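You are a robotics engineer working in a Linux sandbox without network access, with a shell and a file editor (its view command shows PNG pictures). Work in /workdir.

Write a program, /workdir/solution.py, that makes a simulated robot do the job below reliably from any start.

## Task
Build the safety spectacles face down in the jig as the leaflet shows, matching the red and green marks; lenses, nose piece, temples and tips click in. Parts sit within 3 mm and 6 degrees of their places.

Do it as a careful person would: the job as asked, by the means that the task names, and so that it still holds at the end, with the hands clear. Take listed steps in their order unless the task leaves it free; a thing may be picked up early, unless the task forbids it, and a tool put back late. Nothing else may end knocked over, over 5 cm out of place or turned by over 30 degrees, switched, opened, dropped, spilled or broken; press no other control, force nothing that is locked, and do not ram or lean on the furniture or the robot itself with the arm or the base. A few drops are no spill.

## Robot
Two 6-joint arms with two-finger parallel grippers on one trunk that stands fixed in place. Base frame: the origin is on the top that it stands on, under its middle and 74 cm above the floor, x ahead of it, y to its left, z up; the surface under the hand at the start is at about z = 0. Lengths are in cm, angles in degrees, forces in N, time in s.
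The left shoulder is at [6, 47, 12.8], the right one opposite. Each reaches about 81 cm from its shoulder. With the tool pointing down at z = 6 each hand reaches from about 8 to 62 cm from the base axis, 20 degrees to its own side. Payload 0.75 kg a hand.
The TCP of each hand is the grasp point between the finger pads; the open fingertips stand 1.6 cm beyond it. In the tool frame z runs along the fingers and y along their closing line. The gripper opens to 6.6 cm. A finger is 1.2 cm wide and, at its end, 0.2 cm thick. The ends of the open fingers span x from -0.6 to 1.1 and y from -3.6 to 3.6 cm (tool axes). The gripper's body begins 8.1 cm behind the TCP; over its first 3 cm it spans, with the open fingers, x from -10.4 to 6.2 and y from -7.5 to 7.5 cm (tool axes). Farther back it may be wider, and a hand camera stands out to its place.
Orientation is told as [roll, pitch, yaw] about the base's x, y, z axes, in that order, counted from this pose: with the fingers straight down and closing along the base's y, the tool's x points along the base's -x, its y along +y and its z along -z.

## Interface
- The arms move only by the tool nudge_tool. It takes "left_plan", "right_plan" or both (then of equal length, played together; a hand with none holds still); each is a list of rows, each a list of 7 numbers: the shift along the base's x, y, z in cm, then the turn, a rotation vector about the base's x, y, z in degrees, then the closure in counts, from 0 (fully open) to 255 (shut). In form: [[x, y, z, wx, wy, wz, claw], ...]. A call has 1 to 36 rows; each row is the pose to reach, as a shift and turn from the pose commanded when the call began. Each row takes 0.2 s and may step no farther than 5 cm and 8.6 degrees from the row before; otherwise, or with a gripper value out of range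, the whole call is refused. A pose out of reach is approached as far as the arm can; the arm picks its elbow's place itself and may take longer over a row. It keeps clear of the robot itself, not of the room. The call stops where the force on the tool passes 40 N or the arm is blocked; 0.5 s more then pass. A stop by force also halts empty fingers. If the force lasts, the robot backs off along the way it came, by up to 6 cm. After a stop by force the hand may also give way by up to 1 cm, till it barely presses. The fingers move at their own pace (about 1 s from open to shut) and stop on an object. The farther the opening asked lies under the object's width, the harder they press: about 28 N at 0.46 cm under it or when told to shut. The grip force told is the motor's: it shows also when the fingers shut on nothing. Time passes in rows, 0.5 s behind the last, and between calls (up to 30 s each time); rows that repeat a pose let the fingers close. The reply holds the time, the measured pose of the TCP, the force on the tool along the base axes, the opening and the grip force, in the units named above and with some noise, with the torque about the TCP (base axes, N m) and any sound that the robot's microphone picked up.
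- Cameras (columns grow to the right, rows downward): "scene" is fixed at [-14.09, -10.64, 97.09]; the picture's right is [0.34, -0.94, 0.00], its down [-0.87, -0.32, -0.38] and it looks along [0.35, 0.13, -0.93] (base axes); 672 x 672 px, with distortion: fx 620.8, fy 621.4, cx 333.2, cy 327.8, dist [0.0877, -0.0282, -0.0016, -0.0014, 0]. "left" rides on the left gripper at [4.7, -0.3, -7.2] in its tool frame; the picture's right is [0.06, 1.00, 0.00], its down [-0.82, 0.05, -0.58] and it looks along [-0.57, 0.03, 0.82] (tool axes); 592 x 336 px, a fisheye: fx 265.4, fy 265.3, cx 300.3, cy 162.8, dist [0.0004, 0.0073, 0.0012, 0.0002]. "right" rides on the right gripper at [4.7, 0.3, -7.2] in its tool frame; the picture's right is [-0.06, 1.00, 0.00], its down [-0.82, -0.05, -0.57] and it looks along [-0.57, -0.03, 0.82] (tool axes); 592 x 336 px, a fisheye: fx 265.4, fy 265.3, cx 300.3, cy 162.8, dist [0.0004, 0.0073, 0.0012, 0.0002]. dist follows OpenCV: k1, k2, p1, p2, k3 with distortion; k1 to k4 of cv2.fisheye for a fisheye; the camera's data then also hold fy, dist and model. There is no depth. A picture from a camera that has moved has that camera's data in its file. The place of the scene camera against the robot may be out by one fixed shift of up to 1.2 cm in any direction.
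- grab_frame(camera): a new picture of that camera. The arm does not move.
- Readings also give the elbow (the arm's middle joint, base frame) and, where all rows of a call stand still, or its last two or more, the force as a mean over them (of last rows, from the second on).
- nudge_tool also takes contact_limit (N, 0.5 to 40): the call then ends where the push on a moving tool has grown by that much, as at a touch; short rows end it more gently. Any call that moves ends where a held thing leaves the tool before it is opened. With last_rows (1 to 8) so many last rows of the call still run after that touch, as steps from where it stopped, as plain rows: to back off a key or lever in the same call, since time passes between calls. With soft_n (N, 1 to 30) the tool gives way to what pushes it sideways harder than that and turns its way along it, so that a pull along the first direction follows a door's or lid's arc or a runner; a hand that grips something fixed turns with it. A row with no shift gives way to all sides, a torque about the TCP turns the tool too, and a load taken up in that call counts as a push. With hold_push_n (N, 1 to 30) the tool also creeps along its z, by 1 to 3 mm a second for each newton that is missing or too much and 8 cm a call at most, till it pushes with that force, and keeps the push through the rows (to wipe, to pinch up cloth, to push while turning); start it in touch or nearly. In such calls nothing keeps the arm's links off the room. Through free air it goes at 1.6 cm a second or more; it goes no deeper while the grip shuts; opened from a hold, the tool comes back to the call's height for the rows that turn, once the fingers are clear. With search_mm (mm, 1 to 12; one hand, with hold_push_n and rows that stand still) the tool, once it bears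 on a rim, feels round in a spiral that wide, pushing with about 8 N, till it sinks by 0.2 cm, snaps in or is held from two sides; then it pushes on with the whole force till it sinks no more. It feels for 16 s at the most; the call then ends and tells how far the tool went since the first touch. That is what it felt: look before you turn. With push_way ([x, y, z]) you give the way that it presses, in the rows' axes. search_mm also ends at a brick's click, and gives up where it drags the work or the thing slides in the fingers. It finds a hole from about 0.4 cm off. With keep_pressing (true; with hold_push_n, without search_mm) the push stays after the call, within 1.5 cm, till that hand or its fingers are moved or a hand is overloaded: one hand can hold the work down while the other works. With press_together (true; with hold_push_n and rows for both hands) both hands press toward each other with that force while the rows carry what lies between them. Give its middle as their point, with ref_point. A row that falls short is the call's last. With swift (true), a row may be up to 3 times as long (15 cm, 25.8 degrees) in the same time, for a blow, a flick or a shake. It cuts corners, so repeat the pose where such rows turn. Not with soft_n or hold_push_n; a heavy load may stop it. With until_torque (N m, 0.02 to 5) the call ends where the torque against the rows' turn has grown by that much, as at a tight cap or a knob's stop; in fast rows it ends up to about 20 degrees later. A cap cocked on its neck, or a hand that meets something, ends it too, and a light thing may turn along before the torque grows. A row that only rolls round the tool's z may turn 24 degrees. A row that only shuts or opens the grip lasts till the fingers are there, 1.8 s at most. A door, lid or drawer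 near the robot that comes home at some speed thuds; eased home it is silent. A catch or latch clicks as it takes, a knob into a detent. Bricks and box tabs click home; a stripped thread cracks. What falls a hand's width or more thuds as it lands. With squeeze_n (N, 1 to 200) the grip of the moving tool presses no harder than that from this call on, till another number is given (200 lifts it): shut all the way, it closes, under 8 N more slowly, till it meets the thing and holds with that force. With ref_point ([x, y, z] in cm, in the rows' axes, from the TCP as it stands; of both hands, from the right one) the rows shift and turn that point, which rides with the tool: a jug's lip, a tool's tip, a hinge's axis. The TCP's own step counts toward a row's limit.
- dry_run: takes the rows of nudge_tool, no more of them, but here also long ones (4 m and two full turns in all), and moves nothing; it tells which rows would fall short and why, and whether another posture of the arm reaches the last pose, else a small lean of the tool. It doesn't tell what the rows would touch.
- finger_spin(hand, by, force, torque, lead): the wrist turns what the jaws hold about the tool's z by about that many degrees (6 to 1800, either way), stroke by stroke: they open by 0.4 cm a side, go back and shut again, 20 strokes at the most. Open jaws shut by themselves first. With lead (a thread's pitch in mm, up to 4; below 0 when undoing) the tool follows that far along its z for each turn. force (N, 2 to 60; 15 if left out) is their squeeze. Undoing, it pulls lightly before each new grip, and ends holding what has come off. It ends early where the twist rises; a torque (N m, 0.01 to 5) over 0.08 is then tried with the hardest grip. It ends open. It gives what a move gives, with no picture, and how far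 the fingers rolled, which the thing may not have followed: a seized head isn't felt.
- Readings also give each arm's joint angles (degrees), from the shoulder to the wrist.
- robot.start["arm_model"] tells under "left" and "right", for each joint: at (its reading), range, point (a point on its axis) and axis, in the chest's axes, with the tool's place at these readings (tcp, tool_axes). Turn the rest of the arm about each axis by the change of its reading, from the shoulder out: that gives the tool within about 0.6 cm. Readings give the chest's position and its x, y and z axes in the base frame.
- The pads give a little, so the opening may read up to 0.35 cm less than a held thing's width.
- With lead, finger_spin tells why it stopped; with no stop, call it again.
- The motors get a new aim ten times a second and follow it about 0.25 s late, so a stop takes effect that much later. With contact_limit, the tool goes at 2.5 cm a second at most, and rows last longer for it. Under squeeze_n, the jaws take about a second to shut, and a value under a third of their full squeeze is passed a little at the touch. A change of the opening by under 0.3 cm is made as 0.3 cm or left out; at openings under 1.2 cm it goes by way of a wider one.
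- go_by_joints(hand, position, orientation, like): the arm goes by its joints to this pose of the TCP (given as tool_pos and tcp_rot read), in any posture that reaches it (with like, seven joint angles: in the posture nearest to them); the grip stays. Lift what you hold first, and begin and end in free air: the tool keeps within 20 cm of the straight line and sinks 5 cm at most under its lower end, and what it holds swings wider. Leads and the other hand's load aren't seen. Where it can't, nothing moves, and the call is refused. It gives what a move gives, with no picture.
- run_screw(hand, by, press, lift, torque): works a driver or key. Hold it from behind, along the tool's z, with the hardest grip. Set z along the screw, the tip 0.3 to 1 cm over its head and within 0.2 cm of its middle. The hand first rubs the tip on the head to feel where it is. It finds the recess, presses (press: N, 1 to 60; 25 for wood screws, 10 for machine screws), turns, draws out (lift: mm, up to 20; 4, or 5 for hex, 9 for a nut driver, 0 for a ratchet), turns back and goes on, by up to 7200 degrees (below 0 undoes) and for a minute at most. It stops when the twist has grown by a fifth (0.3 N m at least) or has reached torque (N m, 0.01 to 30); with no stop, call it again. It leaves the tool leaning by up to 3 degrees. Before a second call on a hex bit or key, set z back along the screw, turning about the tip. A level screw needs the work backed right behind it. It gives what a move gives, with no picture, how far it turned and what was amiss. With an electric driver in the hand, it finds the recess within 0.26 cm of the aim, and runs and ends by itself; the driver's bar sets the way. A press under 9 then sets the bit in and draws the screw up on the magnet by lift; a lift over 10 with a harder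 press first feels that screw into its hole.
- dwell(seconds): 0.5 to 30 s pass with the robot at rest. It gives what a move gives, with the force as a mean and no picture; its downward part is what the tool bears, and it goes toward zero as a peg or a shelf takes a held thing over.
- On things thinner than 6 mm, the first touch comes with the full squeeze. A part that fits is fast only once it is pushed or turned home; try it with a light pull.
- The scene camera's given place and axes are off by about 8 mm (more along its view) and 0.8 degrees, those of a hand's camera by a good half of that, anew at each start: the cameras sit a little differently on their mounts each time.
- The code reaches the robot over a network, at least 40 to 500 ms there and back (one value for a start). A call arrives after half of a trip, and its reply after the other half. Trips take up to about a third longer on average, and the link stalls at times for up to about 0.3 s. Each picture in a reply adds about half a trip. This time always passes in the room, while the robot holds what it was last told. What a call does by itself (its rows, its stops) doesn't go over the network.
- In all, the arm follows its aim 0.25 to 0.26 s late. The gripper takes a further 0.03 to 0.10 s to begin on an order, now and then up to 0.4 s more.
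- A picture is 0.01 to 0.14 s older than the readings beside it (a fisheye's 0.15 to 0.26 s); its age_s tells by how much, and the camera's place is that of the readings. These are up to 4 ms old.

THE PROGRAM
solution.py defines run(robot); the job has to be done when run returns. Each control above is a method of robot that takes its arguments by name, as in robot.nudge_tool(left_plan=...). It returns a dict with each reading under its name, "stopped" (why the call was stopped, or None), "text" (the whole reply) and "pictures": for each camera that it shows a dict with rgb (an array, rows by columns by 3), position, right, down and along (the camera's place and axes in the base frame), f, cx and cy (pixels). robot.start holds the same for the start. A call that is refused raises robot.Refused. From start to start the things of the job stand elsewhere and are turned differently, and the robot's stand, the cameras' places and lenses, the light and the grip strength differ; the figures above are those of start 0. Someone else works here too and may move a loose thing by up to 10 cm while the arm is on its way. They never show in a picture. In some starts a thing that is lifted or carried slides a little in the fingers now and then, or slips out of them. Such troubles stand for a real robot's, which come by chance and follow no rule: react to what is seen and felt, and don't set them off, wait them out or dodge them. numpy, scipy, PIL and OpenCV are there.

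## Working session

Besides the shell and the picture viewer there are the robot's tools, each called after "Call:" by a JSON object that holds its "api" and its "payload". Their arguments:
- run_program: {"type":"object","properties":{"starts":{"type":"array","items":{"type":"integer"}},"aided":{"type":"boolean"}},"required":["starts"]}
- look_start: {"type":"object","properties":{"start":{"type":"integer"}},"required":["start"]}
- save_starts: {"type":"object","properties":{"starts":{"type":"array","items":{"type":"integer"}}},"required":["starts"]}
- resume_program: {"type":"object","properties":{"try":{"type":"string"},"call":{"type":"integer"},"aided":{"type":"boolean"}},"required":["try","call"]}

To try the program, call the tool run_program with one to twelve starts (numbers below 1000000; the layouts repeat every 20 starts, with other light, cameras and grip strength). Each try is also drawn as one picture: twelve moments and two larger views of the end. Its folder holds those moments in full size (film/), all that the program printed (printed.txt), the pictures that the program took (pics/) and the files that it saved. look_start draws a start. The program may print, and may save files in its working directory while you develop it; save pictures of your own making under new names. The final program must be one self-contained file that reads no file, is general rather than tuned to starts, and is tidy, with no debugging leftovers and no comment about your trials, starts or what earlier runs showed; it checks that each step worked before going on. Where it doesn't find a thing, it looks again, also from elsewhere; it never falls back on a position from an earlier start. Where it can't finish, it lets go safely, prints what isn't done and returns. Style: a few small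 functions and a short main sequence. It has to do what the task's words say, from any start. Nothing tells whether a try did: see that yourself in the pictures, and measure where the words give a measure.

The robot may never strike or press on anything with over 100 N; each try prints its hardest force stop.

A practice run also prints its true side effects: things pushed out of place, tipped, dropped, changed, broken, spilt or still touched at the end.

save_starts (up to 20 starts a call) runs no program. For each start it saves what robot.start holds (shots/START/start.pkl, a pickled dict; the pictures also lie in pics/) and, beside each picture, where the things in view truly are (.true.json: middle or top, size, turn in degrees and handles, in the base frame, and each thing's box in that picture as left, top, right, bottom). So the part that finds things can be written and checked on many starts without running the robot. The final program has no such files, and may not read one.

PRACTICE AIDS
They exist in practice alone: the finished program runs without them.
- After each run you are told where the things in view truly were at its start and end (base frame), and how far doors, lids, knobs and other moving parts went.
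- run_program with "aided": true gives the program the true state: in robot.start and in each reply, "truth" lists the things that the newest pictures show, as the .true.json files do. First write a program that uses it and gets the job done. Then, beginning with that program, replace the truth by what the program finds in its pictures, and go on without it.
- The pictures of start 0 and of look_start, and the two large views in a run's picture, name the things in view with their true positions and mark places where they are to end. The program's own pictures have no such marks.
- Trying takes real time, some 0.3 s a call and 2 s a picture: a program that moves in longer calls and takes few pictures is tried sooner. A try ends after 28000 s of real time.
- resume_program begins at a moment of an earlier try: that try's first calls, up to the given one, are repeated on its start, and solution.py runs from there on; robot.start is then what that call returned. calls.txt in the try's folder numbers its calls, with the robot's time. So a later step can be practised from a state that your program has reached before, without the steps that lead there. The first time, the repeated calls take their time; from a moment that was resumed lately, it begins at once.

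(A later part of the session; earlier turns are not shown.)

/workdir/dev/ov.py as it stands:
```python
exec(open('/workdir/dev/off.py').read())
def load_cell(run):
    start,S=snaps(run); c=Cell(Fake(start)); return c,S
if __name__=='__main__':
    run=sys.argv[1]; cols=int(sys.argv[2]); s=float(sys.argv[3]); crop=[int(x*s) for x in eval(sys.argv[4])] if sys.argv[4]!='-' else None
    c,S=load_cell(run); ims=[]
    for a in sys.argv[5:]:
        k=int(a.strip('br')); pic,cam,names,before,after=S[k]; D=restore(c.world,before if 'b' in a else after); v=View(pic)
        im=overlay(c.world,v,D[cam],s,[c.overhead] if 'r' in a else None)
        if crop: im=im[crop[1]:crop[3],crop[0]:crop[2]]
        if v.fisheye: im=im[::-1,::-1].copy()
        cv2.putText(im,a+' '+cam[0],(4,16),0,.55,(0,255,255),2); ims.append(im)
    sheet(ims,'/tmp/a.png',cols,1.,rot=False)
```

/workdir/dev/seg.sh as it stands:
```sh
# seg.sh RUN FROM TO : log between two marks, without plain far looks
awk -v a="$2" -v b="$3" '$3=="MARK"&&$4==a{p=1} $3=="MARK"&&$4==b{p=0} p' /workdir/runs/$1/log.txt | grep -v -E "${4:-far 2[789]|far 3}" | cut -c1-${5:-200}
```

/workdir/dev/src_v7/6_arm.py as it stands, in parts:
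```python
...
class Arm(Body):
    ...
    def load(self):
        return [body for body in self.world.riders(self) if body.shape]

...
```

```bash
cd /workdir; sh dev/seg.sh 035_start75 redshi0 zzz 'zzzz' 250 | grep -v FINAL | head -150
```

```text
 636   899 MARK redshi0
 643   920    look 130 r 1.4s ben:0.83 fra:0.74 greshi:0.43 redshi:0.51  |redshi moved [-0.01 -0.   -0.2  -0.22  0.1  -0.02]
 646   923    look 131 r 1.4s ben:0.79 fra:0.66 greshi:0.15 redshi:0.80  |redshi moved [-0.11  0.49 -0.08  1.24  3.49 -1.28]
 651   929    go False 5 [-0.15  0.11 -0.21 -1.33  2.26  0.88] [-1. -1. -2.]
 656   933    look 132 r 1.9s ben:0.92 redtem:1.00 greshi:0.56 redshi:0.47  |redshi moved [-0.09 -0.13  0.01 -0.68 -1.43  0.29] |fra moved [-0.06  0.    0.1   0.01 -0.15  0.07] |redtem moved [-0.07  0.    0.1   0.01 -0.15  0.05]
 656   933   take redshi [ -3.32 -24.29   0.69   0.6    1.41  -0.38] (err [ 0.12  0.34 -0.33] tilt 0 yaw -88.0 z 7.0) inhand [-0.38 -0.2  -0.22 -2.13  1.42  1.89] grip right direct w4.02 open 5.4 [ -1.4   0.2   0.6   0.  -40.   90. ]
 661   955    look 133 r 0.1s redshi:0.79  |redshi moved [ 0.07 -0.2   0.18 -1.6  -0.81  4.8 ]
 673   964     sink 11 off [-0.1  -0.13  2.12] F [-1. -2.  3.] lead [ 0.73  0.47 -5.02]
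 676   967     sink 3 off [-0.09 -0.16  3.7 ] F [ 0. -1.  2.] lead [ 0.14  0.25 -0.58]
 681   972   set_down redshi [-19.1  -39.47  -0.9  -84.65   5.35 115.48] (err [ 0.17 -0.3   3.42] tilt 90 yaw -67.0 z 0.3)
 681   972 END redshi False [-19.1  -39.47  -0.9  -84.65   5.35 115.48] (err [ 0.17 -0.3   3.42] tilt 90 yaw -67.0 z 0.3) frame [ 0.01 -0.07  0.05 -0.04  0.23 -0.44] (err [-0.28  0.13  0.04] tilt 0 yaw -91.0 z 3.6)
 681   972 MARK redshi1
 684   982   face r True far 17 az -64 el 70
 685   982    look 134 r 0.5s ben:1.00 
 687   992   face r True far 17 az 20 el 39
 688   992    look 135 r 0.0s  
 689   997   face r True far 17 az -38 el 39
 690   997    look 136 r 0.4s ben:1.00 
 690   997   recognise (array([ 12.31, -24.83,   0.27, -86.1 ,  -5.8 , 115.15]), '0.97') redshi [-19.17 -39.4   -0.86 -84.68   5.21 115.71] (err [ 0.09 -0.24  3.45] tilt 90 yaw -67.0 z 0.3)
 690   997    look 137 r 0.0s redshi:1.00 
 690   997    look 138 r 0.0s redshi:1.00 
 690   997    look 139 r 0.0s redshi:0.99 
 690   997    look 140 r 0.0s redshi:0.51 
 690   997    look 141 r 0.0s redshi:0.50 
 690   997    look 142 r 0.0s redshi:0.42 
 690   997    look 143 r 0.0s redshi:0.38 
 690   997    look 144 r 0.0s redshi:0.41 
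 690   997    look 145 r 0.0s redshi:0.23 
 690   997    look 146 r 0.0s redshi:0.24 
 690   997    look 147 r 0.0s redshi:0.40 
 690   997    look 148 r 0.0s redshi:0.31 
 690   997    look 149 r 0.0s redshi:0.12 
 690   997    look 150 r 0.0s redshi:0.30 
 690   997    look 151 r 0.0s redshi:0.11 
 690   997   examine True redshi [-18.89 -39.33  -3.87 -90.68  -6.88 113.63] (err [ 0.26 -0.14 -0.04] tilt 90 yaw -67.0 z 0.3) [ 12.29 -24.98   3.  ]
 696  1015    look 152 r 0.6s ben:1.00 redshi:0.95  |redshi moved [ 0.06  0.01  0.04  0.36 -0.43  1.8 ]
 698  1017    look 153 r 0.5s redshi:0.94  |redshi moved [-0.04  0.13  0.03  0.99 -0.    0.7 ]
 702  1020    go True 4 [-0.07 -0.05 -0.02  0.18 -0.07 -0.04] [ 2.  2. -3.]
 703  1022    !! None stopped in row 2 (right hand): the force on the tool passed its limit at 61 N (the readings are from after the stop); the commanded pose is now the measured one
 707  1027   take TROUBLE the fingers missed it
 707  1027 TROUBLE red side shield the fingers missed it
 707  1027 END redshi False [-18.9  -39.32  -3.91 -89.2   -4.33 114.05] (err [-0.04  0.96  0.02] tilt 90 yaw -67.0 z 0.3) frame [ 0.01 -0.06  0.05 -0.04  0.23 -0.45] (err [-0.29  0.11  0.04] tilt 0 yaw -91.0 z 3.6)
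 707  1027   recover redshi [-18.9  -39.32  -3.91 -89.2   -4.33 114.05] (err [-0.04  0.96  0.02] tilt 90 yaw -67.0 z 0.3)
 707  1027 MARK redshi2
 710  1030    look 154 r 0.7s ben:1.00 redshi:0.97  |redshi moved [-1.15 -0.16  0.09  1.1   0.25  0.91]
 712  1032    look 155 r 0.4s redshi:0.96  |redshi moved [-0.08  0.16  0.01  1.5   0.16  0.72]
 714  1034    go False 2 [ 0.1  -0.03 -0.08  0.07  0.01 -0.25] [-1. -0. 16.]
 719  1038    look 156 r 0.4s ben:1.00 redshi:0.92  |redshi moved [-0.01 -0.06 -0.04  0.25 -0.15 -1.2 ] |fra moved [-0.06  0.16  0.23  0.17 -0.14  0.2 ] |redtem moved [-0.09  0.16  0.25  0.17 -0.14  0.2 ]
 719  1038   take redshi [-18.33 -40.62  -0.31 -86.47  -3.93 113.37] (err [ 0.25 -0.14  0.02] tilt 90 yaw -72.0 z 4.0) inhand [ 0.14  0.06  0.11  1.79 -0.03 -0.17] grip right STAGE w4.02 open 4.7 [-1.4  0.1  0.9 90.  90.   0. ]
 721  1048    look 157 r 0.4s ben:1.00 redshi:0.88  |redshi moved [ 0.   -0.    0.   -0.01 -0.05 -0.13]
 725  1052     sink 3 off [ 0.02  0.04 -0.04] F [-1.  1.  2.] lead [-0.27 -0.5  -0.42]
 728  1054     sink 3 off [ 0.01 -0.07  1.11] F [ 1. -2. 12.] lead [ 0.    0.15 -0.15]
 733  1060   set_down redshi [-13.74 -36.44  -3.83 -90.88   0.03 102.5 ] (err [ 0.17 -0.05  0.1 ] tilt 90 yaw -78.0 z 0.3)
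 733  1060 END redshi False [-13.74 -36.44  -3.83 -90.88   0.03 102.5 ] (err [ 0.17 -0.05  0.1 ] tilt 90 yaw -78.0 z 0.3) frame [ 0.01 -0.06  0.05 -0.04  0.23 -0.45] (err [-0.29  0.11  0.04] tilt 0 yaw -91.0 z 3.6)
 733  1060 MARK redshi3
 735  1064   face r True far 17 az -164 el 69
 736  1064    look 158 r 0.6s ben:1.00 
 737  1070   face r True far 18 az -119 el 55
 738  1070    look 159 r 0.5s ben:0.95 
 740  1082   face r True far 17 az -41 el 39
 741  1082    look 160 r 0.6s ben:1.00 
 741  1082   recognise (array([ 17.62, -22.07,   0.46, -90.67,  -8.36, 103.52]), '0.98') redshi [-13.7  -36.47  -3.87 -91.08  -0.04 102.62] (err [ 0.2  -0.08  0.05] tilt 90 yaw -78.0 z 0.3)
 741  1082    look 161 r 0.0s redshi:0.95 
 741  1082    look 162 r 0.0s redshi:0.99 
 741  1082    look 163 r 0.0s redshi:0.98 
 741  1082    look 164 r 0.0s redshi:0.57 
 741  1082    look 165 r 0.0s redshi:0.53 
 741  1082    look 166 r 0.0s redshi:0.48 
 741  1082    look 167 r 0.0s redshi:0.19 
 741  1082    look 168 r 0.0s redshi:0.20 
 741  1082    look 169 r 0.0s redshi:0.30 
 741  1082    look 170 r 0.0s redshi:0.12 
 741  1082    look 171 r 0.0s redshi:0.24 
 741  1082    look 172 r 0.0s redshi:0.23 
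 741  1082    look 173 r 0.0s redshi:0.30 
 741  1082    look 174 r 0.0s redshi:0.31 
 741  1082    look 175 r 0.0s redshi:0.33 
 741  1082   examine True redshi [-13.73 -36.52  -3.79 -90.78  -6.35 103.03] (err [ 0.18 -0.13 -0.01] tilt 90 yaw -78.0 z 0.3) [ 17.61 -22.01   1.  ]
 746  1101    look 176 r 0.5s ben:1.00 redshi:0.95  |redshi moved [-0.1   0.08 -0.16  0.2   0.33  1.17]
 750  1104    look 177 r 0.5s ben:1.00 redshi:0.94  |redshi moved [ 0.06 -0.02 -0.01  1.09 -0.02  0.58]
 753  1107    go True 3 [ 0.03 -0.07  0.05  0.33 -0.11 -0.48] [-1. -0. -3.]
 758  1111    look 178 r 0.5s ben:1.00 redshi:0.93  |redshi moved [-0.01  0.04 -0.04  2.4  -0.22  0.41] |fra moved [ 0.04 -0.04 -0.04 -0.03  0.05 -0.06] |redtem moved [ 0.05 -0.04 -0.04 -0.03  0.05 -0.06]
 758  1111   take redshi [-13.59 -36.53  -0.43 -87.2   -4.27 102.87] (err [ 0.18 -0.16 -0.09] tilt 90 yaw -78.0 z 3.9) inhand [ 0.07  0.   -0.01 -0.34 -2.38 -0.45] grip right STAGE w4.02 open 4.7 [-1.4  0.1  0.8 90.  90.   0. ]
 761  1123    look 179 r 0.4s redshi:0.95  |redshi moved [ 0.    0.    0.    0.45 -0.05  0.06]
 766  1128     sink 4 off [-0.07 -0.03 -0.11] F [-0.  1.  2.] lead [ 0.23 -0.35 -0.39]
 769  1130     sink 3 off [ 0.07 -0.03  1.  ] F [-0. -2.  8.] lead [-0.18  0.09 -0.11]
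 774  1137   set_down redshi [-21.96 -30.74  -4.03 -90.25   0.31 113.07] (err [ 0.14 -0.23  0.03] tilt 90 yaw -68.0 z 0.3)
 774  1137 END redshi False [-21.96 -30.74  -4.03 -90.25   0.31 113.07] (err [ 0.14 -0.23  0.03] tilt 90 yaw -68.0 z 0.3) frame [ 0.01 -0.07  0.05 -0.04  0.23 -0.45] (err [-0.29  0.11  0.04] tilt 0 yaw -91.0 z 3.6)
 774  1137 MARK redshi4
 776  1140   face r True far 17 az -161 el 69
 777  1140    look 180 r 0.5s ben:1.00 
 778  1147   face r True far 18 az -120 el 41
 779  1147    look 181 r 0.6s ben:0.97 fra:0.92 redlen:0.49 nospie:0.55 
 781  1157   face r True far 17 az 161 el 39
 782  1157    look 182 r 0.5s ben:1.00 
 782  1157   recognise (array([  9.53, -16.31,   0.68, -95.78,  -7.26, 112.84]), '0.95') redshi [-21.89 -30.74  -3.95 -90.24   0.34 112.97] (err [ 0.18 -0.2   0.1 ] tilt 90 yaw -68.0 z 0.3)
 782  1157    look 183 r 0.0s redshi:0.94 
 782  1157    look 184 r 0.0s redshi:0.98 
 782  1157    look 185 r 0.0s redshi:0.98 
 782  1157    look 186 r 0.0s redshi:0.57 
 782  1157    look 187 r 0.0s redshi:0.53 
 782  1157    look 188 r 0.0s redshi:0.45 
 782  1157    look 189 r 0.0s redshi:0.32 
 782  1157    look 190 r 0.0s redshi:0.40 
 782  1157    look 191 r 0.0s redshi:0.40 
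 782  1157    look 192 r 0.0s redshi:0.21 
 782  1157    look 193 r 0.0s redshi:0.35 
 782  1157    look 194 r 0.0s redshi:0.32 
 782  1157    look 195 r 0.0s redshi:0.21 
 782  1157    look 196 r 0.0s redshi:0.16 
 782  1157    look 197 r 0.0s redshi:0.24 
 782  1157   examine True redshi [-21.82 -30.72  -3.92 -90.61  -4.81 113.17] (err [ 0.26 -0.18 -0.01] tilt 90 yaw -68.0 z 0.3) [  9.44 -16.25   1.  ]
 788  1178    look 198 r 0.2s redshi:0.96  |redshi moved [-0.38  0.12  0.14  0.68 -0.1   0.87]
 790  1180    look 199 r 0.1s redshi:0.94  |redshi moved [ 0.06  0.02 -0.01  0.5  -0.14  0.18]
 792  1181    go False 2 [-0.13  0.05 -0.33  0.28  0.15 -0.18] [-7. -8. 19.]
 794  1184    !! None stopped in row 1 (right hand): the force on the tool passed its limit at 92 N (the readings are from after the stop); the commanded pose is now the measured one
 796  1186   take TROUBLE it slipped out of the fingers
 796  1186 TROUBLE red side shield it slipped out of the fingers
 796  1186 END redshi False [-21.79 -31.17  -0.52 -89.42  -3.8  113.4 ] (err [-0.86  0.75  0.34] tilt 93 yaw -91.0 z 3.4) frame [ 0.01 -0.06  0.05 -0.04  0.23 -0.45] (err [-0.32  0.06  0.03] tilt 0 yaw -91.0 z 3.6)
 800  1190   recover redshi [-21.8  -31.14  -0.42 -89.43  -3.96 113.32] (err [-0.87  0.88 -2.66] tilt 93 yaw -92.0 z 6.5)
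 800  1190 MARK redshi5
 802  1198   face r True far 18 az -39 el 70
 803  1198    look 200 r 0.3s ben:0.77 fra:0.84 
 805  1205   face r True far 17 az -81 el 39
 806  1205    look 201 r 0.5s ben:0.92 
 808  1215   face r True far 17 az -2 el 38
 809  1215    look 202 r 0.0s  
 809  1215   recognise (array([ 11.8 , -16.63,   0.45, -84.51,  -7.04,  66.67]), '0.94') redshi [-21.81 -31.18  -0.43 -89.4   -4.21 113.26] (err [-0.87 -1.75  3.53] tilt 90 yaw -112.0 z 0.3)
 809  1215    look 203 r 0.0s redshi:0.94 
 809  1215    look 204 r 0.0s redshi:0.96 
 809  1215    look 205 r 0.0s redshi:1.00 
 809  1215    look 206 r 0.0s redshi:0.46 
 809  1215    look 207 r 0.0s redshi:0.44 
 809  1215    look 208 r 0.0s redshi:0.47 
 809  1215    look 209 r 0.0s redshi:0.30 
 809  1215    look 210 r 0.0s redshi:0.28 
 809  1215    look 211 r 0.0s redshi:0.39 
 809  1215    look 212 r 0.0s redshi:0.26 
 809  1215    look 213 r 0.0s redshi:0.13 
 809  1215    look 214 r 0.0s redshi:0.37 
 809  1215    look 215 r 0.0s redshi:0.22 
 809  1215    look 216 r 0.0s redshi:0.28 
 809  1215    look 217 r 0.0s redshi:0.24 
 809  1215   examine True redshi [-19.62 -31.06  -3.82 -90.63  -5.96  69.07] (err [ 0.23 -0.3   0.04] tilt 90 yaw -112.0 z 0.3) [  9.6  -16.68   3.  ]
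 814  1232    look 218 r 0.1s ben:0.82 fra:1.00 redshi:0.96  |redshi moved [-0.11  0.25  0.01  0.74  0.15  0.52]
 816  1233    look 219 r 0.1s ben:0.78 redshi:0.94  |redshi moved [ 0.04 -0.   -0.01  0.41  0.04  0.15]
 818  1235    go False 2 [ 0.02 -0.13 -0.18  0.2   0.43 -0.53] [-4. -2. 10.]
 819  1237    !! None stopped in row 4 (right hand): the held thing left the tool; the commanded pose is now the measured one
 819  1237   take TROUBLE it slipped out of the fingers
 819  1237 TROUBLE red side shield it slipped out of the fingers
```

```bash
cd /workdir; python - <<'E'
import pickle,numpy as np,glob,re
np.set_printoptions(precision=2,suppress=True,linewidth=220)
for run,ns in (('035_start64',(194,)),('035_start75',(703,794))):
    C=pickle.load(open(f'runs/{run}/calls.pkl','rb'))
    for n in ns:
        for c in C[n-4:n+2]:
            if c[1]!='nudge_tool': continue
            s='left' if 'left_plan' in c[2] else 'right'; r=c[3]; p=c[2][s+'_plan']
            print(run[-2:],c[0],len(p),np.array(p[-1]),'pos',np.array(r[s+'_tool_pos']),np.array(r[s+'_tcp_rot']),'F',np.array(r[s+'_contact_force']),'w',r[s+'_grip_width'],r[s+'_finger_force'],(r['stopped'] or '')[:0],bool(r['stopped']))
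        print()
E
grep -h "passed its limit" runs/0[23]*/log.txt | sed 's/.*row/row/; s/(the.*//' | sort | uniq -c | sort -k12 -n | tail -40
```

```text
64 191 1 [ 0.15 -0.09  0.18 -0.14 -0.13 -0.6  50.  ] pos [30.69 35.5   3.19] [  0.5 -31.3 -80.3] F [-5.6  4.9  8.6] w 5.31 0.5  False
64 192 1 [ 0.26  0.    0.15 -0.27 -0.3   0.19 50.  ] pos [30.71 35.47  3.19] [  0.7 -31.5 -81.1] F [-8.7  6.4 12. ] w 5.37 1.8  False
64 193 1 [-0.34  0.09 -0.25  0.    0.    0.   50.  ] pos [30.73 35.46  3.2 ] [  1.  -31.6 -81.5] F [-8.   7.3 14.7] w 5.42 3.4  False
64 194 4 [  0.   0.   0.   0.   0.   0. 255.] pos [30.23 35.34  3.14] [ -0.6 -31.8 -80.5] F [ 2.9 -1.2  0.3] w 4.18 0.0  True
64 195 1 [  0.26  -0.02   1.19  -0.06  -0.9   -0.1  255.  ] pos [29.93 35.39  3.64] [ -1.  -31.5 -80.7] F [ 1.1 -0.6 -4.6] w 3.77 31.2  False
64 196 1 [  0.25   0.05   1.55   0.05  -0.36   0.18 255.  ] pos [30.18 35.42  5.14] [ -1.1 -31.5 -80.8] F [-0.2 -1.1 -4.7] w 3.77 30.7  False

75 700 1 [ 0.41  0.4   0.81  1.44 -0.98  0.24 72.  ] pos [ 12.36 -26.56   1.83] [ 5.4  1.7 23.1] F [-3.  -0.4 -0.3] w 4.75 0.1  False
75 701 1 [ 0.15  0.02  0.15  0.04 -0.07  0.36 72.  ] pos [ 12.73 -26.63   1.95] [ 5.2  1.6 24. ] F [-0.5  0.1 -3.3] w 4.77 0.0  False
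75 702 1 [-0.37 -0.12 -0.17  0.07  0.33 -0.77 72.  ] pos [ 12.58 -26.57   1.97] [ 5.2  1.6 23.5] F [ 2.1  2.1 -3. ] w 4.77 0.1  False
75 703 4 [  0.   0.   0.   0.   0.   0. 255.] pos [ 12.46 -26.35   2.18] [ 5.7  1.5 23. ] F [-1.9  1.9 12.5] w 1.51 6.5  True
75 704 4 [ 0.  0.  0.  0.  0.  0. 72.] pos [ 12.45 -26.31   2.2 ] [ 5.9  1.6 23. ] F [-1.1  0.9  0.5] w 4.7 0.0  False
75 705 1 [ 0.23  0.23  1.26  0.92 -0.35 -0.22 72.  ] pos [ 12.63 -26.64   2.59] [ 5.1  1.8 22.9] F [-1.  -0.3 -4. ] w 4.7 0.1  False

75 791 1 [ 0.51  0.58 -1.19 -0.15  0.7  -0.05 72.  ] pos [  8.13 -19.23   1.41] [  -4.4   37.8 -160.4] F [-10.  -13.   23.3] w 4.81 3.3  False
75 792 1 [-0.19 -0.34  0.26  0.    0.    0.   72.  ] pos [  8.13 -19.24   1.4 ] [  -4.2   37.8 -160.1] F [-6.6 -8.  19. ] w 4.77 2.4  False
75 793 4 [  0.   0.   0.   0.   0.   0. 255.] pos [  8.25 -19.51   1.36] [  -3.7   38.  -160. ] F [-8.3 -8.5 19.2] w 3.61 31.8  False
75 794 1 [ -0.     0.16   1.16   0.84   0.13  -0.24 255.  ] pos [  8.33 -19.19   1.75] [  -3.9   38.4 -159.2] F [-1.6  3.7  6.4] w 1.3 6.5  True
75 795 2 [ -0.22  -0.04   2.19   0.58   0.62  -0.93 255.  ] pos [  8.25 -19.69   3.13] [  -3.1   37.9 -160.1] F [ 0.5  0.2 -4. ] w 1.2 31.1  False
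75 796 1 [  0.01   0.11   1.68   0.36   0.27   0.18 255.  ] pos [  8.13 -19.51   4.79] [  -3.6   37.7 -159.9] F [ 0.6  0.8 -4.2] w 1.2 31.0  False

      1 row 1 (left hand): the force on the tool passed its limit at 40 N 
      1 row 1 (left hand): the force on the tool passed its limit at 41 N 
      1 row 1 (left hand): the force on the tool passed its limit at 52 N 
      1 row 1 (left hand): the force on the tool passed its limit at 58 N 
      1 row 1 (right hand): the force on the tool passed its limit at 43 N 
      1 row 1 (right hand): the force on the tool passed its limit at 44 N 
      1 row 1 (right hand): the force on the tool passed its limit at 55 N 
      1 row 1 (right hand): the force on the tool passed its limit at 92 N 
      1 row 13 (left hand): the force on the tool passed its limit at 40 N 
      1 row 17 (left hand): the force on the tool passed its limit at 62 N 
      1 row 2 (right hand): the force on the tool passed its limit at 42 N 
      1 row 2 (right hand): the force on the tool passed its limit at 44 N 
      1 row 2 (right hand): the force on the tool passed its limit at 61 N 
      2 row 1 (left hand): the force on the tool passed its limit at 43 N 
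      7 row 1 (right hand): the force on the tool passed its limit at 42 N 
      8 row 1 (right hand): the force on the tool passed its limit at 41 N 
     10 row 1 (right hand): the force on the tool passed its limit at 40 N 
```

```bash
cd /workdir; sed -n '/def finger_shape/,/^def bench/p' src/2_shapes.py | head -60; sed -n '/def shield_shape/,/^def tip/p' src/2_shapes.py; grep -l "passed its limit" runs/0[23]*/log.txt | while read f; do grep -B2 "passed its limit" $f | cut -c1-150 | sed "s|^|$(echo $f | cut -d/ -f2) |" | grep -v '^\S* --'; done | tail -75
```

```text
def finger_shape(side):
    """In the tool frame, with the gripper shut."""
    end, waist = box((-.18, .83), (-.01, .11), (1.7,)), box((-1.7, 1.68), (.42, 1.92), (-2.5,))
    waist[:, 0] += (waist[:, 0] > 0) * (waist[:, 1] < 1) * .4
    root = box((-3, 3.2), (.5, 3.2), (-4.6, -6.5))
    return Shape([('finger', np.vstack([end, waist]) * [1, side, 1], .25), ('finger', np.vstack([waist, root]) * [1, side, 1], 0)])


def gripper_shape():
    """What lies behind the fingers: the camera, the rail, a second camera and the wrist."""
    return Shape([('finger', solid, 0) for solid in (
        plate([(2, -9), (2, -7.8), (5.2, -6.9), (6.3, -8.1), (5.2, -9.4)], 1.5),
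        box((-2.2, 2.4), (-7.5, 7.5), (-11.1, -8.1)), slab(3.2, 3.3, (-11.1, -6.5)),
        plate([(-3, -10.8), (-10.5, -9.5), (-11.7, -12), (-7, -14.7), (-3, -14)], 2.8), slab(4.2, 4.2, (-24, -11)))])
def shield_shape():
    wing = [(-.63, 0), (-.63, 3.62), (-1.58, 3.51), (-2.8, 2.6), (-3.39, 1.19), (-3.39, 0)]
    return Shape([('clear', slab(.63, .39, (0, 2.16)), .15), ('clear', plate(wing, .12), .15)])


def tip_shape():
032_start52  899  1615    look 251 r 0.3s ben:0.98 fra:0.88 gretem:0.72  |gretem moved [ 0.    0.   -0.    0.15  0.   -0.05] |fra moved [-0.01 -0.01  0.    0.02  
032_start52  900  1615    look 252 l 0.5s ben:0.90 fra:0.98 gretem:0.87 redtem:0.17  |gretem moved [ 0.   -0.01 -0.01 -0.18 -0.02  0.01] |fra moved [-0.    0.   -
032_start52  905  1622    !! None stopped in row 1 (right hand): the force on the tool passed its limit at 41 N (the readings are from after the stop); the comman
032_start52  916  1649    look 254 l 0.5s ben:0.90 fra:0.98 gretem:0.95 redtem:0.31  |gretem moved [-0.    0.01  0.01  0.16 -0.02 -0.01] |fra moved [ 0. -0.  0. -
032_start52  922  1656     sink 5 off [0.27 0.32 0.83] F [ 1.  4. 15.] lead [-0.48 -0.7  -1.96]
032_start52  929  1664    !! None stopped in row 1 (right hand): the force on the tool passed its limit at 40 N (the readings are from after the stop); the comman
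032_start52 1009  1816    look 263 r 0.3s ben:0.98 fra:0.82 gretem:0.73  |gretem moved [-0.    0.   -0.    0.17  0.05 -0.05] |fra moved [-0.03 -0.01  0.01  0.05 -
032_start52 1010  1816    look 264 l 0.5s ben:0.91 fra:0.97 gretem:0.91 redtem:0.14  |gretem moved [ 0.   -0.01 -0.   -0.17 -0.03  0.  ] |fra moved [ 0.    0.   -
032_start52 1016  1824    !! None stopped in row 1 (right hand): the force on the tool passed its limit at 40 N (the readings are from after the stop); the comman
032_start52 1159  2039    look 279 r 1.1s ben:0.98 fra:0.85 gretem:0.71  |gretem moved [ 0.    0.   -0.    0.06  0.01 -0.08] |fra moved [ 0.01 -0.    0.01  0.   -
032_start52 1160  2039    look 280 l 0.5s ben:0.90 fra:0.98 gretem:0.92 redtem:0.15  |gretem moved [ 0.   -0.02 -0.01 -0.09 -0.01  0.13] |fra moved [ 0.   -0.   -
032_start52 1163  2045    !! None stopped in row 1 (right hand): the force on the tool passed its limit at 41 N (the readings are from after the stop); the comman
032_start52 1230  2148    look 287 r 1.2s ben:0.97 fra:0.90 gretem:0.72  |gretem moved [ 0.    0.   -0.    0.18  0.04 -0.07] |fra moved [ 0.04 -0.02 -0.01  0.03 -
032_start52 1231  2148    look 288 l 0.5s ben:0.91 fra:0.98 gretem:0.91 redtem:0.26  |gretem moved [-0.01 -0.   -0.   -0.14 -0.03  0.06] |fra moved [ 0.    0.   -
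032_start52 1234  2154    !! None stopped in row 1 (right hand): the force on the tool passed its limit at 42 N (the readings are from after the stop); the comman
032_start52 1354  2354    look 299 r 1.4s ben:0.97 fra:0.81 gretem:0.68  |gretem moved [-0.    0.   -0.    0.14  0.05 -0.07] |fra moved [ 0.    0.    0.01  0.07 -
032_start52 1355  2354    look 300 l 0.6s ben:0.89 fra:0.97 gretem:0.92 redtem:0.17  |gretem moved [ 0.   -0.02 -0.   -0.05 -0.01  0.05] |fra moved [ 0.   -0.   -
032_start52 1358  2360    !! None stopped in row 1 (right hand): the force on the tool passed its limit at 41 N (the readings are from after the stop); the comman
032_start52 1469  2525    look 311 r 1.2s ben:0.98 fra:0.89 gretem:0.71  |gretem moved [-0.    0.   -0.    0.21  0.04 -0.07] |fra moved [ 0.02 -0.02 -0.02 -0.01 -
032_start52 1470  2525    look 312 l 0.5s ben:0.90 fra:0.97 gretem:0.93 redtem:0.26  |gretem moved [ 0.   -0.02 -0.01 -0.19 -0.02  0.04] |fra moved [-0.   -0.   -
032_start52 1472  2530    !! None stopped in row 1 (right hand): the force on the tool passed its limit at 43 N (the readings are from after the stop); the comman
032_start52 1499  2574    look 315 r 0.4s ben:0.94 fra:0.79 gretem:0.75  |gretem moved [-0.    0.01 -0.    0.25  0.02 -0.1 ] |fra moved [ 0.02  0.    0.01  0.04 -
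032_start52 1500  2574    look 316 l 0.6s ben:0.88 fra:0.97 gretem:0.93 redtem:0.27  |gretem moved [ 0.01 -0.04 -0.01 -0.24 -0.01  0.07] |fra moved [-0.   -0.   -
032_start52 1504  2580    !! None stopped in row 1 (right hand): the force on the tool passed its limit at 40 N (the readings are from after the stop); the comman
032_start52 1527  2619    look 319 r 0.4s ben:0.97 fra:0.87 gretem:0.73  |gretem moved [ 0.   -0.   -0.    0.09 -0.   -0.04] |fra moved [ 0.02 -0.01  0.01  0.02  
032_start52 1528  2619    look 320 l 0.6s ben:0.90 fra:0.97 gretem:0.91 redtem:0.24 redshi:0.58  |gretem moved [ 0.01 -0.03 -0.   -0.07 -0.01  0.07] |fra moved [ 
032_start52 1534  2628    !! None stopped in row 1 (right hand): the force on the tool passed its limit at 41 N (the readings are from after the stop); the comman
032_start52 1610  2764    look 327 r 1.2s ben:0.98 fra:0.88 gretem:0.72  |gretem moved [-0.    0.   -0.    0.13  0.01 -0.08] |fra moved [-0.01 -0.   -0.   -0.02 -
032_start52 1611  2764    look 328 l 0.5s ben:0.90 fra:0.97 gretem:0.90 redtem:0.12  |gretem moved [ 0.   -0.01 -0.02 -0.1  -0.01  0.15] |fra moved [ 0.    0.   -
032_start52 1615  2771    !! None stopped in row 1 (right hand): the force on the tool passed its limit at 41 N (the readings are from after the stop); the comman
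032_start52 1682  2873    look 335 r 1.1s ben:0.98 fra:0.86 gretem:0.71  |gretem moved [-0.    0.   -0.    0.18  0.02 -0.07] |fra moved [-0.02 -0.02  0.    0.07 -
032_start52 1683  2873    look 336 l 0.5s ben:0.88 fra:0.98 gretem:0.93 redtem:0.33  |gretem moved [ 0.   -0.03 -0.01  0.    0.02  0.13] |fra moved [-0.   -0.   -
032_start52 1687  2879    !! None stopped in row 1 (right hand): the force on the tool passed its limit at 42 N (the readings are from after the stop); the comman
032_start52 1711  2920    look 339 r 1.2s ben:0.98 fra:0.92 gretem:0.69  |gretem moved [-0.    0.   -0.    0.11  0.02 -0.05] |fra moved [-0.03 -0.02 -0.02 -0.01 -
032_start52 1712  2920    look 340 l 0.5s ben:0.89 fra:0.98 gretem:0.93 redtem:0.24  |gretem moved [ 0.01 -0.04  0.   -0.12 -0.02  0.06] |fra moved [-0.   -0.   -
032_start52 1716  2926    !! None stopped in row 1 (right hand): the force on the tool passed its limit at 42 N (the readings are from after the stop); the comman
032_start52 1784  3030    look 347 r 1.1s ben:0.97 fra:0.89 gretem:0.71  |gretem moved [ 0.    0.   -0.    0.12  0.02 -0.07] |fra moved [-0.   -0.01  0.03  0.07  
032_start52 1785  3030    look 348 l 0.5s ben:0.89 fra:0.98 gretem:0.91 redtem:0.17  |gretem moved [-0.   -0.   -0.01 -0.05 -0.01  0.19] |fra moved [-0.    0.   -
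032_start52 1788  3035    !! None stopped in row 1 (right hand): the force on the tool passed its limit at 42 N (the readings are from after the stop); the comman
032_start52 1848  3153    look 354 l 0.6s ben:0.92 fra:0.98 gretem:0.92  |gretem moved [-0.02  0.01 -0.01  0.19  0.02  0.1 ] |fra moved [-0.02 -0.   -0.   -0.01  
032_start52 1853  3160     sink 4 off [0.04 0.18 1.32] F [-0.  2. 21.] lead [-0.21 -0.72 -3.16]
032_start52 1858  3166    !! None stopped in row 1 (right hand): the force on the tool passed its limit at 41 N (the readings are from after the stop); the comman
032_start52 1937  3280    look 363 r 0.3s ben:0.96 fra:0.90 gretem:0.74  |gretem moved [ 0.    0.01 -0.    0.21 -0.   -0.07] |fra moved [ 0.03  0.    0.02  0.09 -
032_start52 1938  3280    look 364 l 0.5s ben:0.89 fra:0.98 gretem:0.94 redtem:0.20  |gretem moved [ 0.   -0.01 -0.01 -0.16 -0.03 -0.  ] |fra moved [ 0.   -0.01 -
032_start52 1942  3287    !! None stopped in row 1 (right hand): the force on the tool passed its limit at 42 N (the readings are from after the stop); the comman
032_start52 1965  3326    look 367 r 0.3s ben:0.97 fra:0.92 gretem:0.73  |gretem moved [-0.    0.   -0.    0.07  0.01 -0.06] |fra moved [ 0.01 -0.02 -0.02  0.03 -
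032_start52 1966  3326    look 368 l 0.5s ben:0.89 fra:0.98 gretem:0.95 redtem:0.24  |gretem moved [ 0.01 -0.02 -0.02 -0.15  0.02 -0.02] |fra moved [-0.   -0.   -
032_start52 1970  3332    !! None stopped in row 1 (right hand): the force on the tool passed its limit at 42 N (the readings are from after the stop); the comman
032_start52 1995  3374    look 371 r 0.3s ben:0.97 fra:0.91 gretem:0.73  |gretem moved [ 0.    0.   -0.    0.08 -0.01 -0.09] |fra moved [ 0.    0.    0.01  0.01 -
032_start52 1996  3374    look 372 l 0.5s ben:0.89 fra:0.97 gretem:0.93 redtem:0.18  |gretem moved [ 0.01 -0.03 -0.01 -0.11  0.01  0.02] |fra moved [-0.   -0.   -
032_start52 1998  3378    !! None stopped in row 1 (right hand): the force on the tool passed its limit at 44 N (the readings are from after the stop); the comman
032_start52 2023  3420    look 375 r 0.3s ben:0.98 fra:0.86 gretem:0.77  |gretem moved [-0.    0.   -0.    0.18  0.03 -0.08] |fra moved [-0.01 -0.01 -0.01  0.01 -
032_start52 2024  3420    look 376 l 0.5s ben:0.89 fra:0.97 gretem:0.90 redtem:0.16  |gretem moved [ 0.01 -0.02 -0.02 -0.18 -0.01  0.1 ] |fra moved [-0.   -0.   -
032_start52 2025  3423    !! None stopped in row 1 (right hand): the force on the tool passed its limit at 41 N (the readings are from after the stop); the comman
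032_start52 2049  3463    look 379 r 0.3s ben:0.98 fra:0.90 gretem:0.73  |gretem moved [-0.    0.   -0.    0.13  0.03 -0.06] |fra moved [-0.01 -0.    0.    0.    
032_start52 2050  3463    look 380 l 0.5s ben:0.89 fra:0.97 gretem:0.90 redtem:0.21  |gretem moved [-0.   -0.01 -0.01 -0.19 -0.01  0.08] |fra moved [-0.  0. -0.  
032_start52 2059  3474    !! None stopped in row 1 (right hand): the force on the tool passed its limit at 40 N (the readings are from after the stop); the comman
032_start56 3137  4625    look 389 r 0.7s ben:0.97 gretip:0.98  |gretip moved [ 0.01  0.    0.04 -0.02 -0.02  0.05]
032_start56 3141  4630    go True 4 [ 0.01 -0.04 -0.02  0.18 -0.21  0.36] [ 4.  2. -3.]
032_start56 3144  4635    !! None stopped in row 2 (right hand): the force on the tool passed its limit at 44 N (the readings are from after the stop); the comman
032_start57 1868  2766   hover redtem [ 0.03  0.05  1.1   1.48 -1.27  0.02] (err [-0.08 -0.16  0.05] tilt 4 yaw 90.0 z 10.6)
032_start57 1874  2771     sink 6 off [-0.08  0.01  0.05] F [-2.  2.  6.] lead [ 0.18  0.04 -0.17]
032_start57 1889  2786    !! None stopped in row 1 (left hand): the force on the tool passed its limit at 40 N (the readings are from after the stop); the command
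032_start57 1910  2809   hover redtem [-0.08 -0.08  1.08 -0.67  0.15  0.52] (err [-0.02 -0.2   0.1 ] tilt 2 yaw 90.0 z 9.9)
032_start57 1917  2816     sink 7 off [ 0.01 -0.15  0.07] F [-1. -2.  9.] lead [ 0.11  0.47 -0.34]
032_start57 1927  2826    !! None stopped in row 1 (left hand): the force on the tool passed its limit at 43 N (the readings are from after the stop); the command
035_start64  189   279    look 67 l 0.5s ben:0.95 fra:0.96 grelen:0.96  |grelen moved [-0.12 -0.   -0.29  0.18  0.24 -0.02]
035_start64  193   283    go False 4 [ 0.07 -0.18  0.08  0.29 -0.11  0.79] [-8.  7. 15.]
035_start64  194   284    !! None stopped in row 1 (left hand): the force on the tool passed its limit at 52 N (the readings are from after the stop); the command
035_start75  698  1017    look 153 r 0.5s redshi:0.94  |redshi moved [-0.04  0.13  0.03  0.99 -0.    0.7 ]
035_start75  702  1020    go True 4 [-0.07 -0.05 -0.02  0.18 -0.07 -0.04] [ 2.  2. -3.]
035_start75  703  1022    !! None stopped in row 2 (right hand): the force on the tool passed its limit at 61 N (the readings are from after the stop); the comman
035_start75  790  1180    look 199 r 0.1s redshi:0.94  |redshi moved [ 0.06  0.02 -0.01  0.5  -0.14  0.18]
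035_start75  792  1181    go False 2 [-0.13  0.05 -0.33  0.28  0.15 -0.18] [-7. -8. 19.]
035_start75  794  1184    !! None stopped in row 1 (right hand): the force on the tool passed its limit at 92 N (the readings are from after the stop); the comman
```

```bash
cd /workdir; export OMP_NUM_THREADS=1 OPENBLAS_NUM_THREADS=1; cat dev/zv.py | head -30; python dev/zv.py 4 70 3 035_start75:redshi:130,131,132,133 2>&1 | tail -3; python - <<'E'
import pickle,numpy as np
np.set_printoptions(precision=2,suppress=True,linewidth=220)
C=pickle.load(open('runs/035_start75/calls.pkl','rb'))
for c in C[642:681]:
    if c[1]!='nudge_tool': print(c[0],c[1]); continue
    s='left' if 'left_plan' in c[2] else 'right'; r=c[3]; p=c[2][s+'_plan']
    print(c[0],len(p),np.array(p[-1]),'pos',np.array(r[s+'_tool_pos']),np.array(r[s+'_tcp_rot']),'F',np.array(r[s+'_contact_force']),'w',r[s+'_grip_width'],r[s+'_finger_force'],np.array(r[s+'_joint angles']).round()[[0,1,3,4,5,6]])
E
```

```text
# zv.py cols half scale RUN:part:k,k[r|b] ... : zoomed crops round a part
exec(open('/workdir/dev/ov.py').read().split("if __name__")[0])
cols=int(sys.argv[1]); half=int(sys.argv[2]); s=float(sys.argv[3]); ims=[]
for a in sys.argv[4:]:
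    run,name,ks=a.split(':'); c,S=load_cell(run); p=[p for p in c.parts if short(p.name)==name][0]
    for k in ks.split(','):
        pic,cam,names,before,after=S[int(k.strip('br'))]; D=restore(c.world,before if 'b' in k else after); v=View(pic)
        im=overlay(c.world,v,D[cam],s,[c.overhead] if 'r' in k else None)
        m=np.clip(v.project(apply(inv(D[cam].T)@p.T,np.zeros((1,3))))[0],half,v.size-half)
        x,y=((m-half)*s).astype(int); n=int(2*half*s); im=im[y:y+n,x:x+n]
        im=im[::-1,::-1].copy() if v.fisheye else im.copy()
        cv2.putText(im,run[-2:]+':'+k+' '+cam[0],(4,16),0,.55,(0,255,255),2); ims.append(im)
sheet(ims,'/tmp/a.png',cols,1.,rot=False)
643 grab_frame
644 2 [ 0.03  1.2  -2.22 -0.04 -0.17  0.22 45.  ] pos [ 27.54 -11.95   4.51] [ -0.5 -40.3  89.8] F [-2.4 -2.4  1.7] w 5.46 0.0 [  46.    8.  129.   68.   28. -102.]
645 1 [-0.03  0.33  1.34  1.53 -0.65 -0.03 45.  ] pos [ 27.6  -11.8    4.56] [ -0.4 -40.8  89.5] F [-0.7  0.  -3.2] w 5.46 0.0 [  46.    8.  128.   69.   28. -102.]
646 grab_frame
647 2 [-0.3   0.99 -2.38  0.08  4.51 -1.01 45.  ] pos [ 27.56 -10.75   3.57] [  4.1 -41.8  85.4] F [-3.5 -7.9  7.4] w 5.44 0.0 [  46.   12.  127.   74.   30. -104.]
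648 1 [-0.17 -0.2  -0.45 -0.42  0.03 -0.15 45.  ] pos [ 27.62 -10.6    3.56] [  4.  -42.1  85.3] F [-0.9 -6.9  8.4] w 5.44 0.2 [  46.   12.  127.   75.   30. -105.]
649 1 [-0.24 -0.1  -0.17 -0.3   0.11  0.69 45.  ] pos [ 27.61 -10.58   3.54] [  3.7 -42.2  85.7] F [ 0.6 -6.4 10.8] w 5.44 0.1 [  46.   12.  127.   75.   29. -105.]
650 1 [-0.12 -0.1  -0.14 -0.32  0.29  0.06 45.  ] pos [ 27.59 -10.59   3.52] [  3.3 -42.   86.4] F [ 0.8 -1.6 11.4] w 5.48 1.2 [  46.   12.  127.   75.   29. -105.]
651 2 [ 0.82  0.62  2.1   0.    0.    0.   45.  ] pos [ 27.41 -10.63   3.69] [  6.1 -39.6  84.6] F [-0.7 -1.4 -2.4] w 5.46 0.1 [ 46.  12. 125.  67.  31. -96.]
652 4 [  0.   0.   0.   0.   0.   0. 255.] pos [ 27.54 -10.63   3.8 ] [  5.9 -39.8  84.7] F [ 1.4  0.6 -0.2] w 3.99 32.8 [ 46.  12. 125.  66.  31. -96.]
653 1 [  0.05   0.03   0.82   0.12   0.02  -0.15 255.  ] pos [ 27.57 -10.61   4.12] [  6.4 -39.4  84.1] F [ 0.  -1.3 -3.8] w 3.99 32.9 [ 46.  11. 124.  64.  32. -93.]
654 1 [  0.04   0.04   1.86   0.48  -0.32   0.06 255.  ] pos [ 27.68 -10.37   5.97] [  6.  -39.9  84.9] F [ 0.   0.9 -3.1] w 3.99 32.4 [ 46.   9. 123.  60.  33. -89.]
655 1 [ -0.08  -0.08   1.56   0.13  -0.09   0.03 255.  ] pos [ 27.57 -10.5    7.5 ] [  6.  -39.9  84.8] F [ 0.6 -0.2 -3.9] w 3.99 33.0 [ 46.   7. 123.  57.  35. -85.]
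656 grab_frame
657 24 [-14.47  -6.69  -1.2  -25.84 -14.54  43.64 255.  ] pos [ 13.53 -16.64   7.47] [ -0.2 -13.1 132.9] F [ 2.7  4.6 -2.4] w 3.97 32.7 [ 69.  -4. 127.  15.  52. -73.]
658 24 [ -1.72  -9.5    1.05 -16.63 -39.55  48.97 255.  ] pos [ 11.72 -26.08   8.82] [   0.8   27.4 -175.2] F [-0.9  4.2 -2. ] w 3.97 33.2 [100. -19. 143. -31.  64. -69.]
659 17 [ -0.22  -0.42  -3.86   1.74 -13.46  16.22 255.  ] pos [ 11.45 -26.54   5.53] [   1.7   41.1 -158.3] F [-0.6 -0.8  2.7] w 3.97 32.7 [113. -15. 154. -51.  57. -52.]
660 2 [ -0.45  -0.46  -2.26   0.97  -1.97  -0.71 255.  ] pos [ 11.03 -27.02   3.74] [   1.    43.  -159.3] F [0.2 1.6 2.9] w 3.97 33.4 [117. -10. 156. -55.  56. -42.]
661 grab_frame
662 1 [  0.19  -0.07  -1.42  -0.29  -0.59  -0.71 255.  ] pos [ 11.02 -27.02   3.66] [   1.1   43.  -159.1] F [-1.2  1.   2.4] w 3.97 32.7 [117.  -9. 156. -55.  56. -42.]
663 1 [  0.06   0.01  -0.3    0.     0.     0.   255.  ] pos [ 11.03 -27.04   3.65] [   1.2   43.  -159.1] F [-0.4  0.6  3.1] w 3.97 33.3 [117.  -9. 156. -55.  56. -42.]
664 1 [  0.05   0.02  -0.3    0.     0.     0.   255.  ] pos [ 11.03 -27.05   3.64] [   1.2   43.  -159. ] F [-0.6  0.9  2.5] w 3.97 32.5 [117.  -9. 156. -55.  56. -42.]
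665 1 [  0.05   0.02  -0.3    0.     0.     0.   255.  ] pos [ 11.04 -27.06   3.63] [   1.3   43.  -159. ] F [0.4 0.9 3. ] w 3.97 33.3 [117.  -9. 156. -55.  56. -42.]
666 1 [  0.05   0.03  -0.3    0.     0.     0.   255.  ] pos [ 11.04 -27.07   3.62] [   1.3   43.  -158.9] F [0.4 0.1 2.3] w 3.97 32.4 [117.  -9. 156. -55.  56. -42.]
667 1 [  0.05   0.03  -0.3    0.     0.     0.   255.  ] pos [ 11.02 -27.08   3.61] [   1.3   43.  -158.9] F [ 0.5 -0.8  2.6] w 3.97 32.5 [117.  -9. 156. -55.  56. -42.]
668 1 [  0.06   0.04  -0.3    0.     0.     0.   255.  ] pos [ 11.02 -27.09   3.6 ] [   1.3   43.  -158.9] F [-1.  -1.   2.7] w 3.97 32.5 [117.  -9. 156. -55.  56. -42.]
669 1 [  0.06   0.04  -0.3    0.     0.     0.   255.  ] pos [ 11.03 -27.1    3.6 ] [   1.4   43.  -158.8] F [0.7 0.6 1.8] w 3.97 32.5 [117.  -9. 156. -55.  56. -42.]
670 1 [  0.05   0.05  -0.3    0.     0.     0.   255.  ] pos [ 11.03 -27.11   3.59] [   1.4   43.  -158.8] F [ 1.3 -0.8  1.6] w 3.97 32.3 [117.  -9. 156. -55.  56. -42.]
671 1 [  0.05   0.05  -0.3    0.     0.     0.   255.  ] pos [ 11.03 -27.12   3.58] [   1.4   43.  -158.8] F [0.  0.1 1.1] w 3.97 32.9 [117.  -9. 156. -55.  56. -42.]
672 1 [  0.05   0.06  -0.3    0.     0.     0.   255.  ] pos [ 11.03 -27.12   3.58] [   1.4   43.  -158.8] F [ 0.4 -0.2  2. ] w 3.97 32.0 [117.  -9. 156. -55.  56. -42.]
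673 1 [  0.05   0.06  -0.3    0.     0.     0.   255.  ] pos [ 11.03 -27.13   3.57] [   1.5   43.  -158.8] F [-0.6 -2.2  3. ] w 3.97 32.7 [117.  -9. 156. -55.  56. -42.]
674 1 [  0.05   0.06  -0.2    0.     0.     0.   255.  ] pos [ 11.03 -27.13   3.57] [   1.5   43.  -158.7] F [-0.3 -0.4  1.9] w 3.97 32.8 [117.  -9. 156. -55.  56. -42.]
675 1 [  0.05   0.06  -0.2    0.     0.     0.   255.  ] pos [ 11.04 -27.17   3.55] [   1.5   43.  -158.7] F [ 0.1 -1.   1.5] w 3.97 33.0 [117.  -9. 156. -55.  56. -42.]
676 1 [  0.05   0.08  -0.2    0.     0.     0.   255.  ] pos [ 11.04 -27.17   3.55] [   1.5   43.  -158.7] F [ 0.  -1.2  1.6] w 3.97 32.5 [117.  -9. 156. -55.  56. -42.]
677 1 [ -0.14  -0.25   0.58   0.     0.     0.   255.  ] pos [ 10.94 -27.48   3.74] [   2.5   43.  -158. ] F [-0.4  3.6 -4.1] w 3.97 32.6 [118. -10. 156. -54.  57. -43.]
678 4 [ 0.  0.  0.  0.  0.  0. 45.] pos [ 10.93 -27.5    3.77] [   2.5   43.  -158.1] F [ 0.4 -0.8  0.3] w 5.46 0.2 [118. -10. 156. -54.  57. -43.]
679 1 [-0.6   0.23  0.95  0.88  0.52 -0.11 45.  ] pos [ 10.53 -27.45   4.45] [   2.5   42.9 -158.2] F [ 1.3  0.3 -4.5] w 5.46 0.1 [119. -11. 156. -52.  59. -45.]
680 1 [-0.56 -0.15  1.04  0.14  0.16  0.18 45.  ] pos [  9.87 -27.47   5.57] [   1.7   43.  -158.6] F [-0.2  1.7 -2.9] w 5.46 0.0 [121. -14. 154. -49.  62. -47.]
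681 1 [-0.82 -0.31  1.63 -0.21  0.03  0.19 45.  ] pos [  9.2  -27.89   7.12] [   1.6   42.8 -158.5] F [-0.1  1.1 -4.1] w 5.46 0.0 [123. -18. 153. -46.  66. -50.]
```

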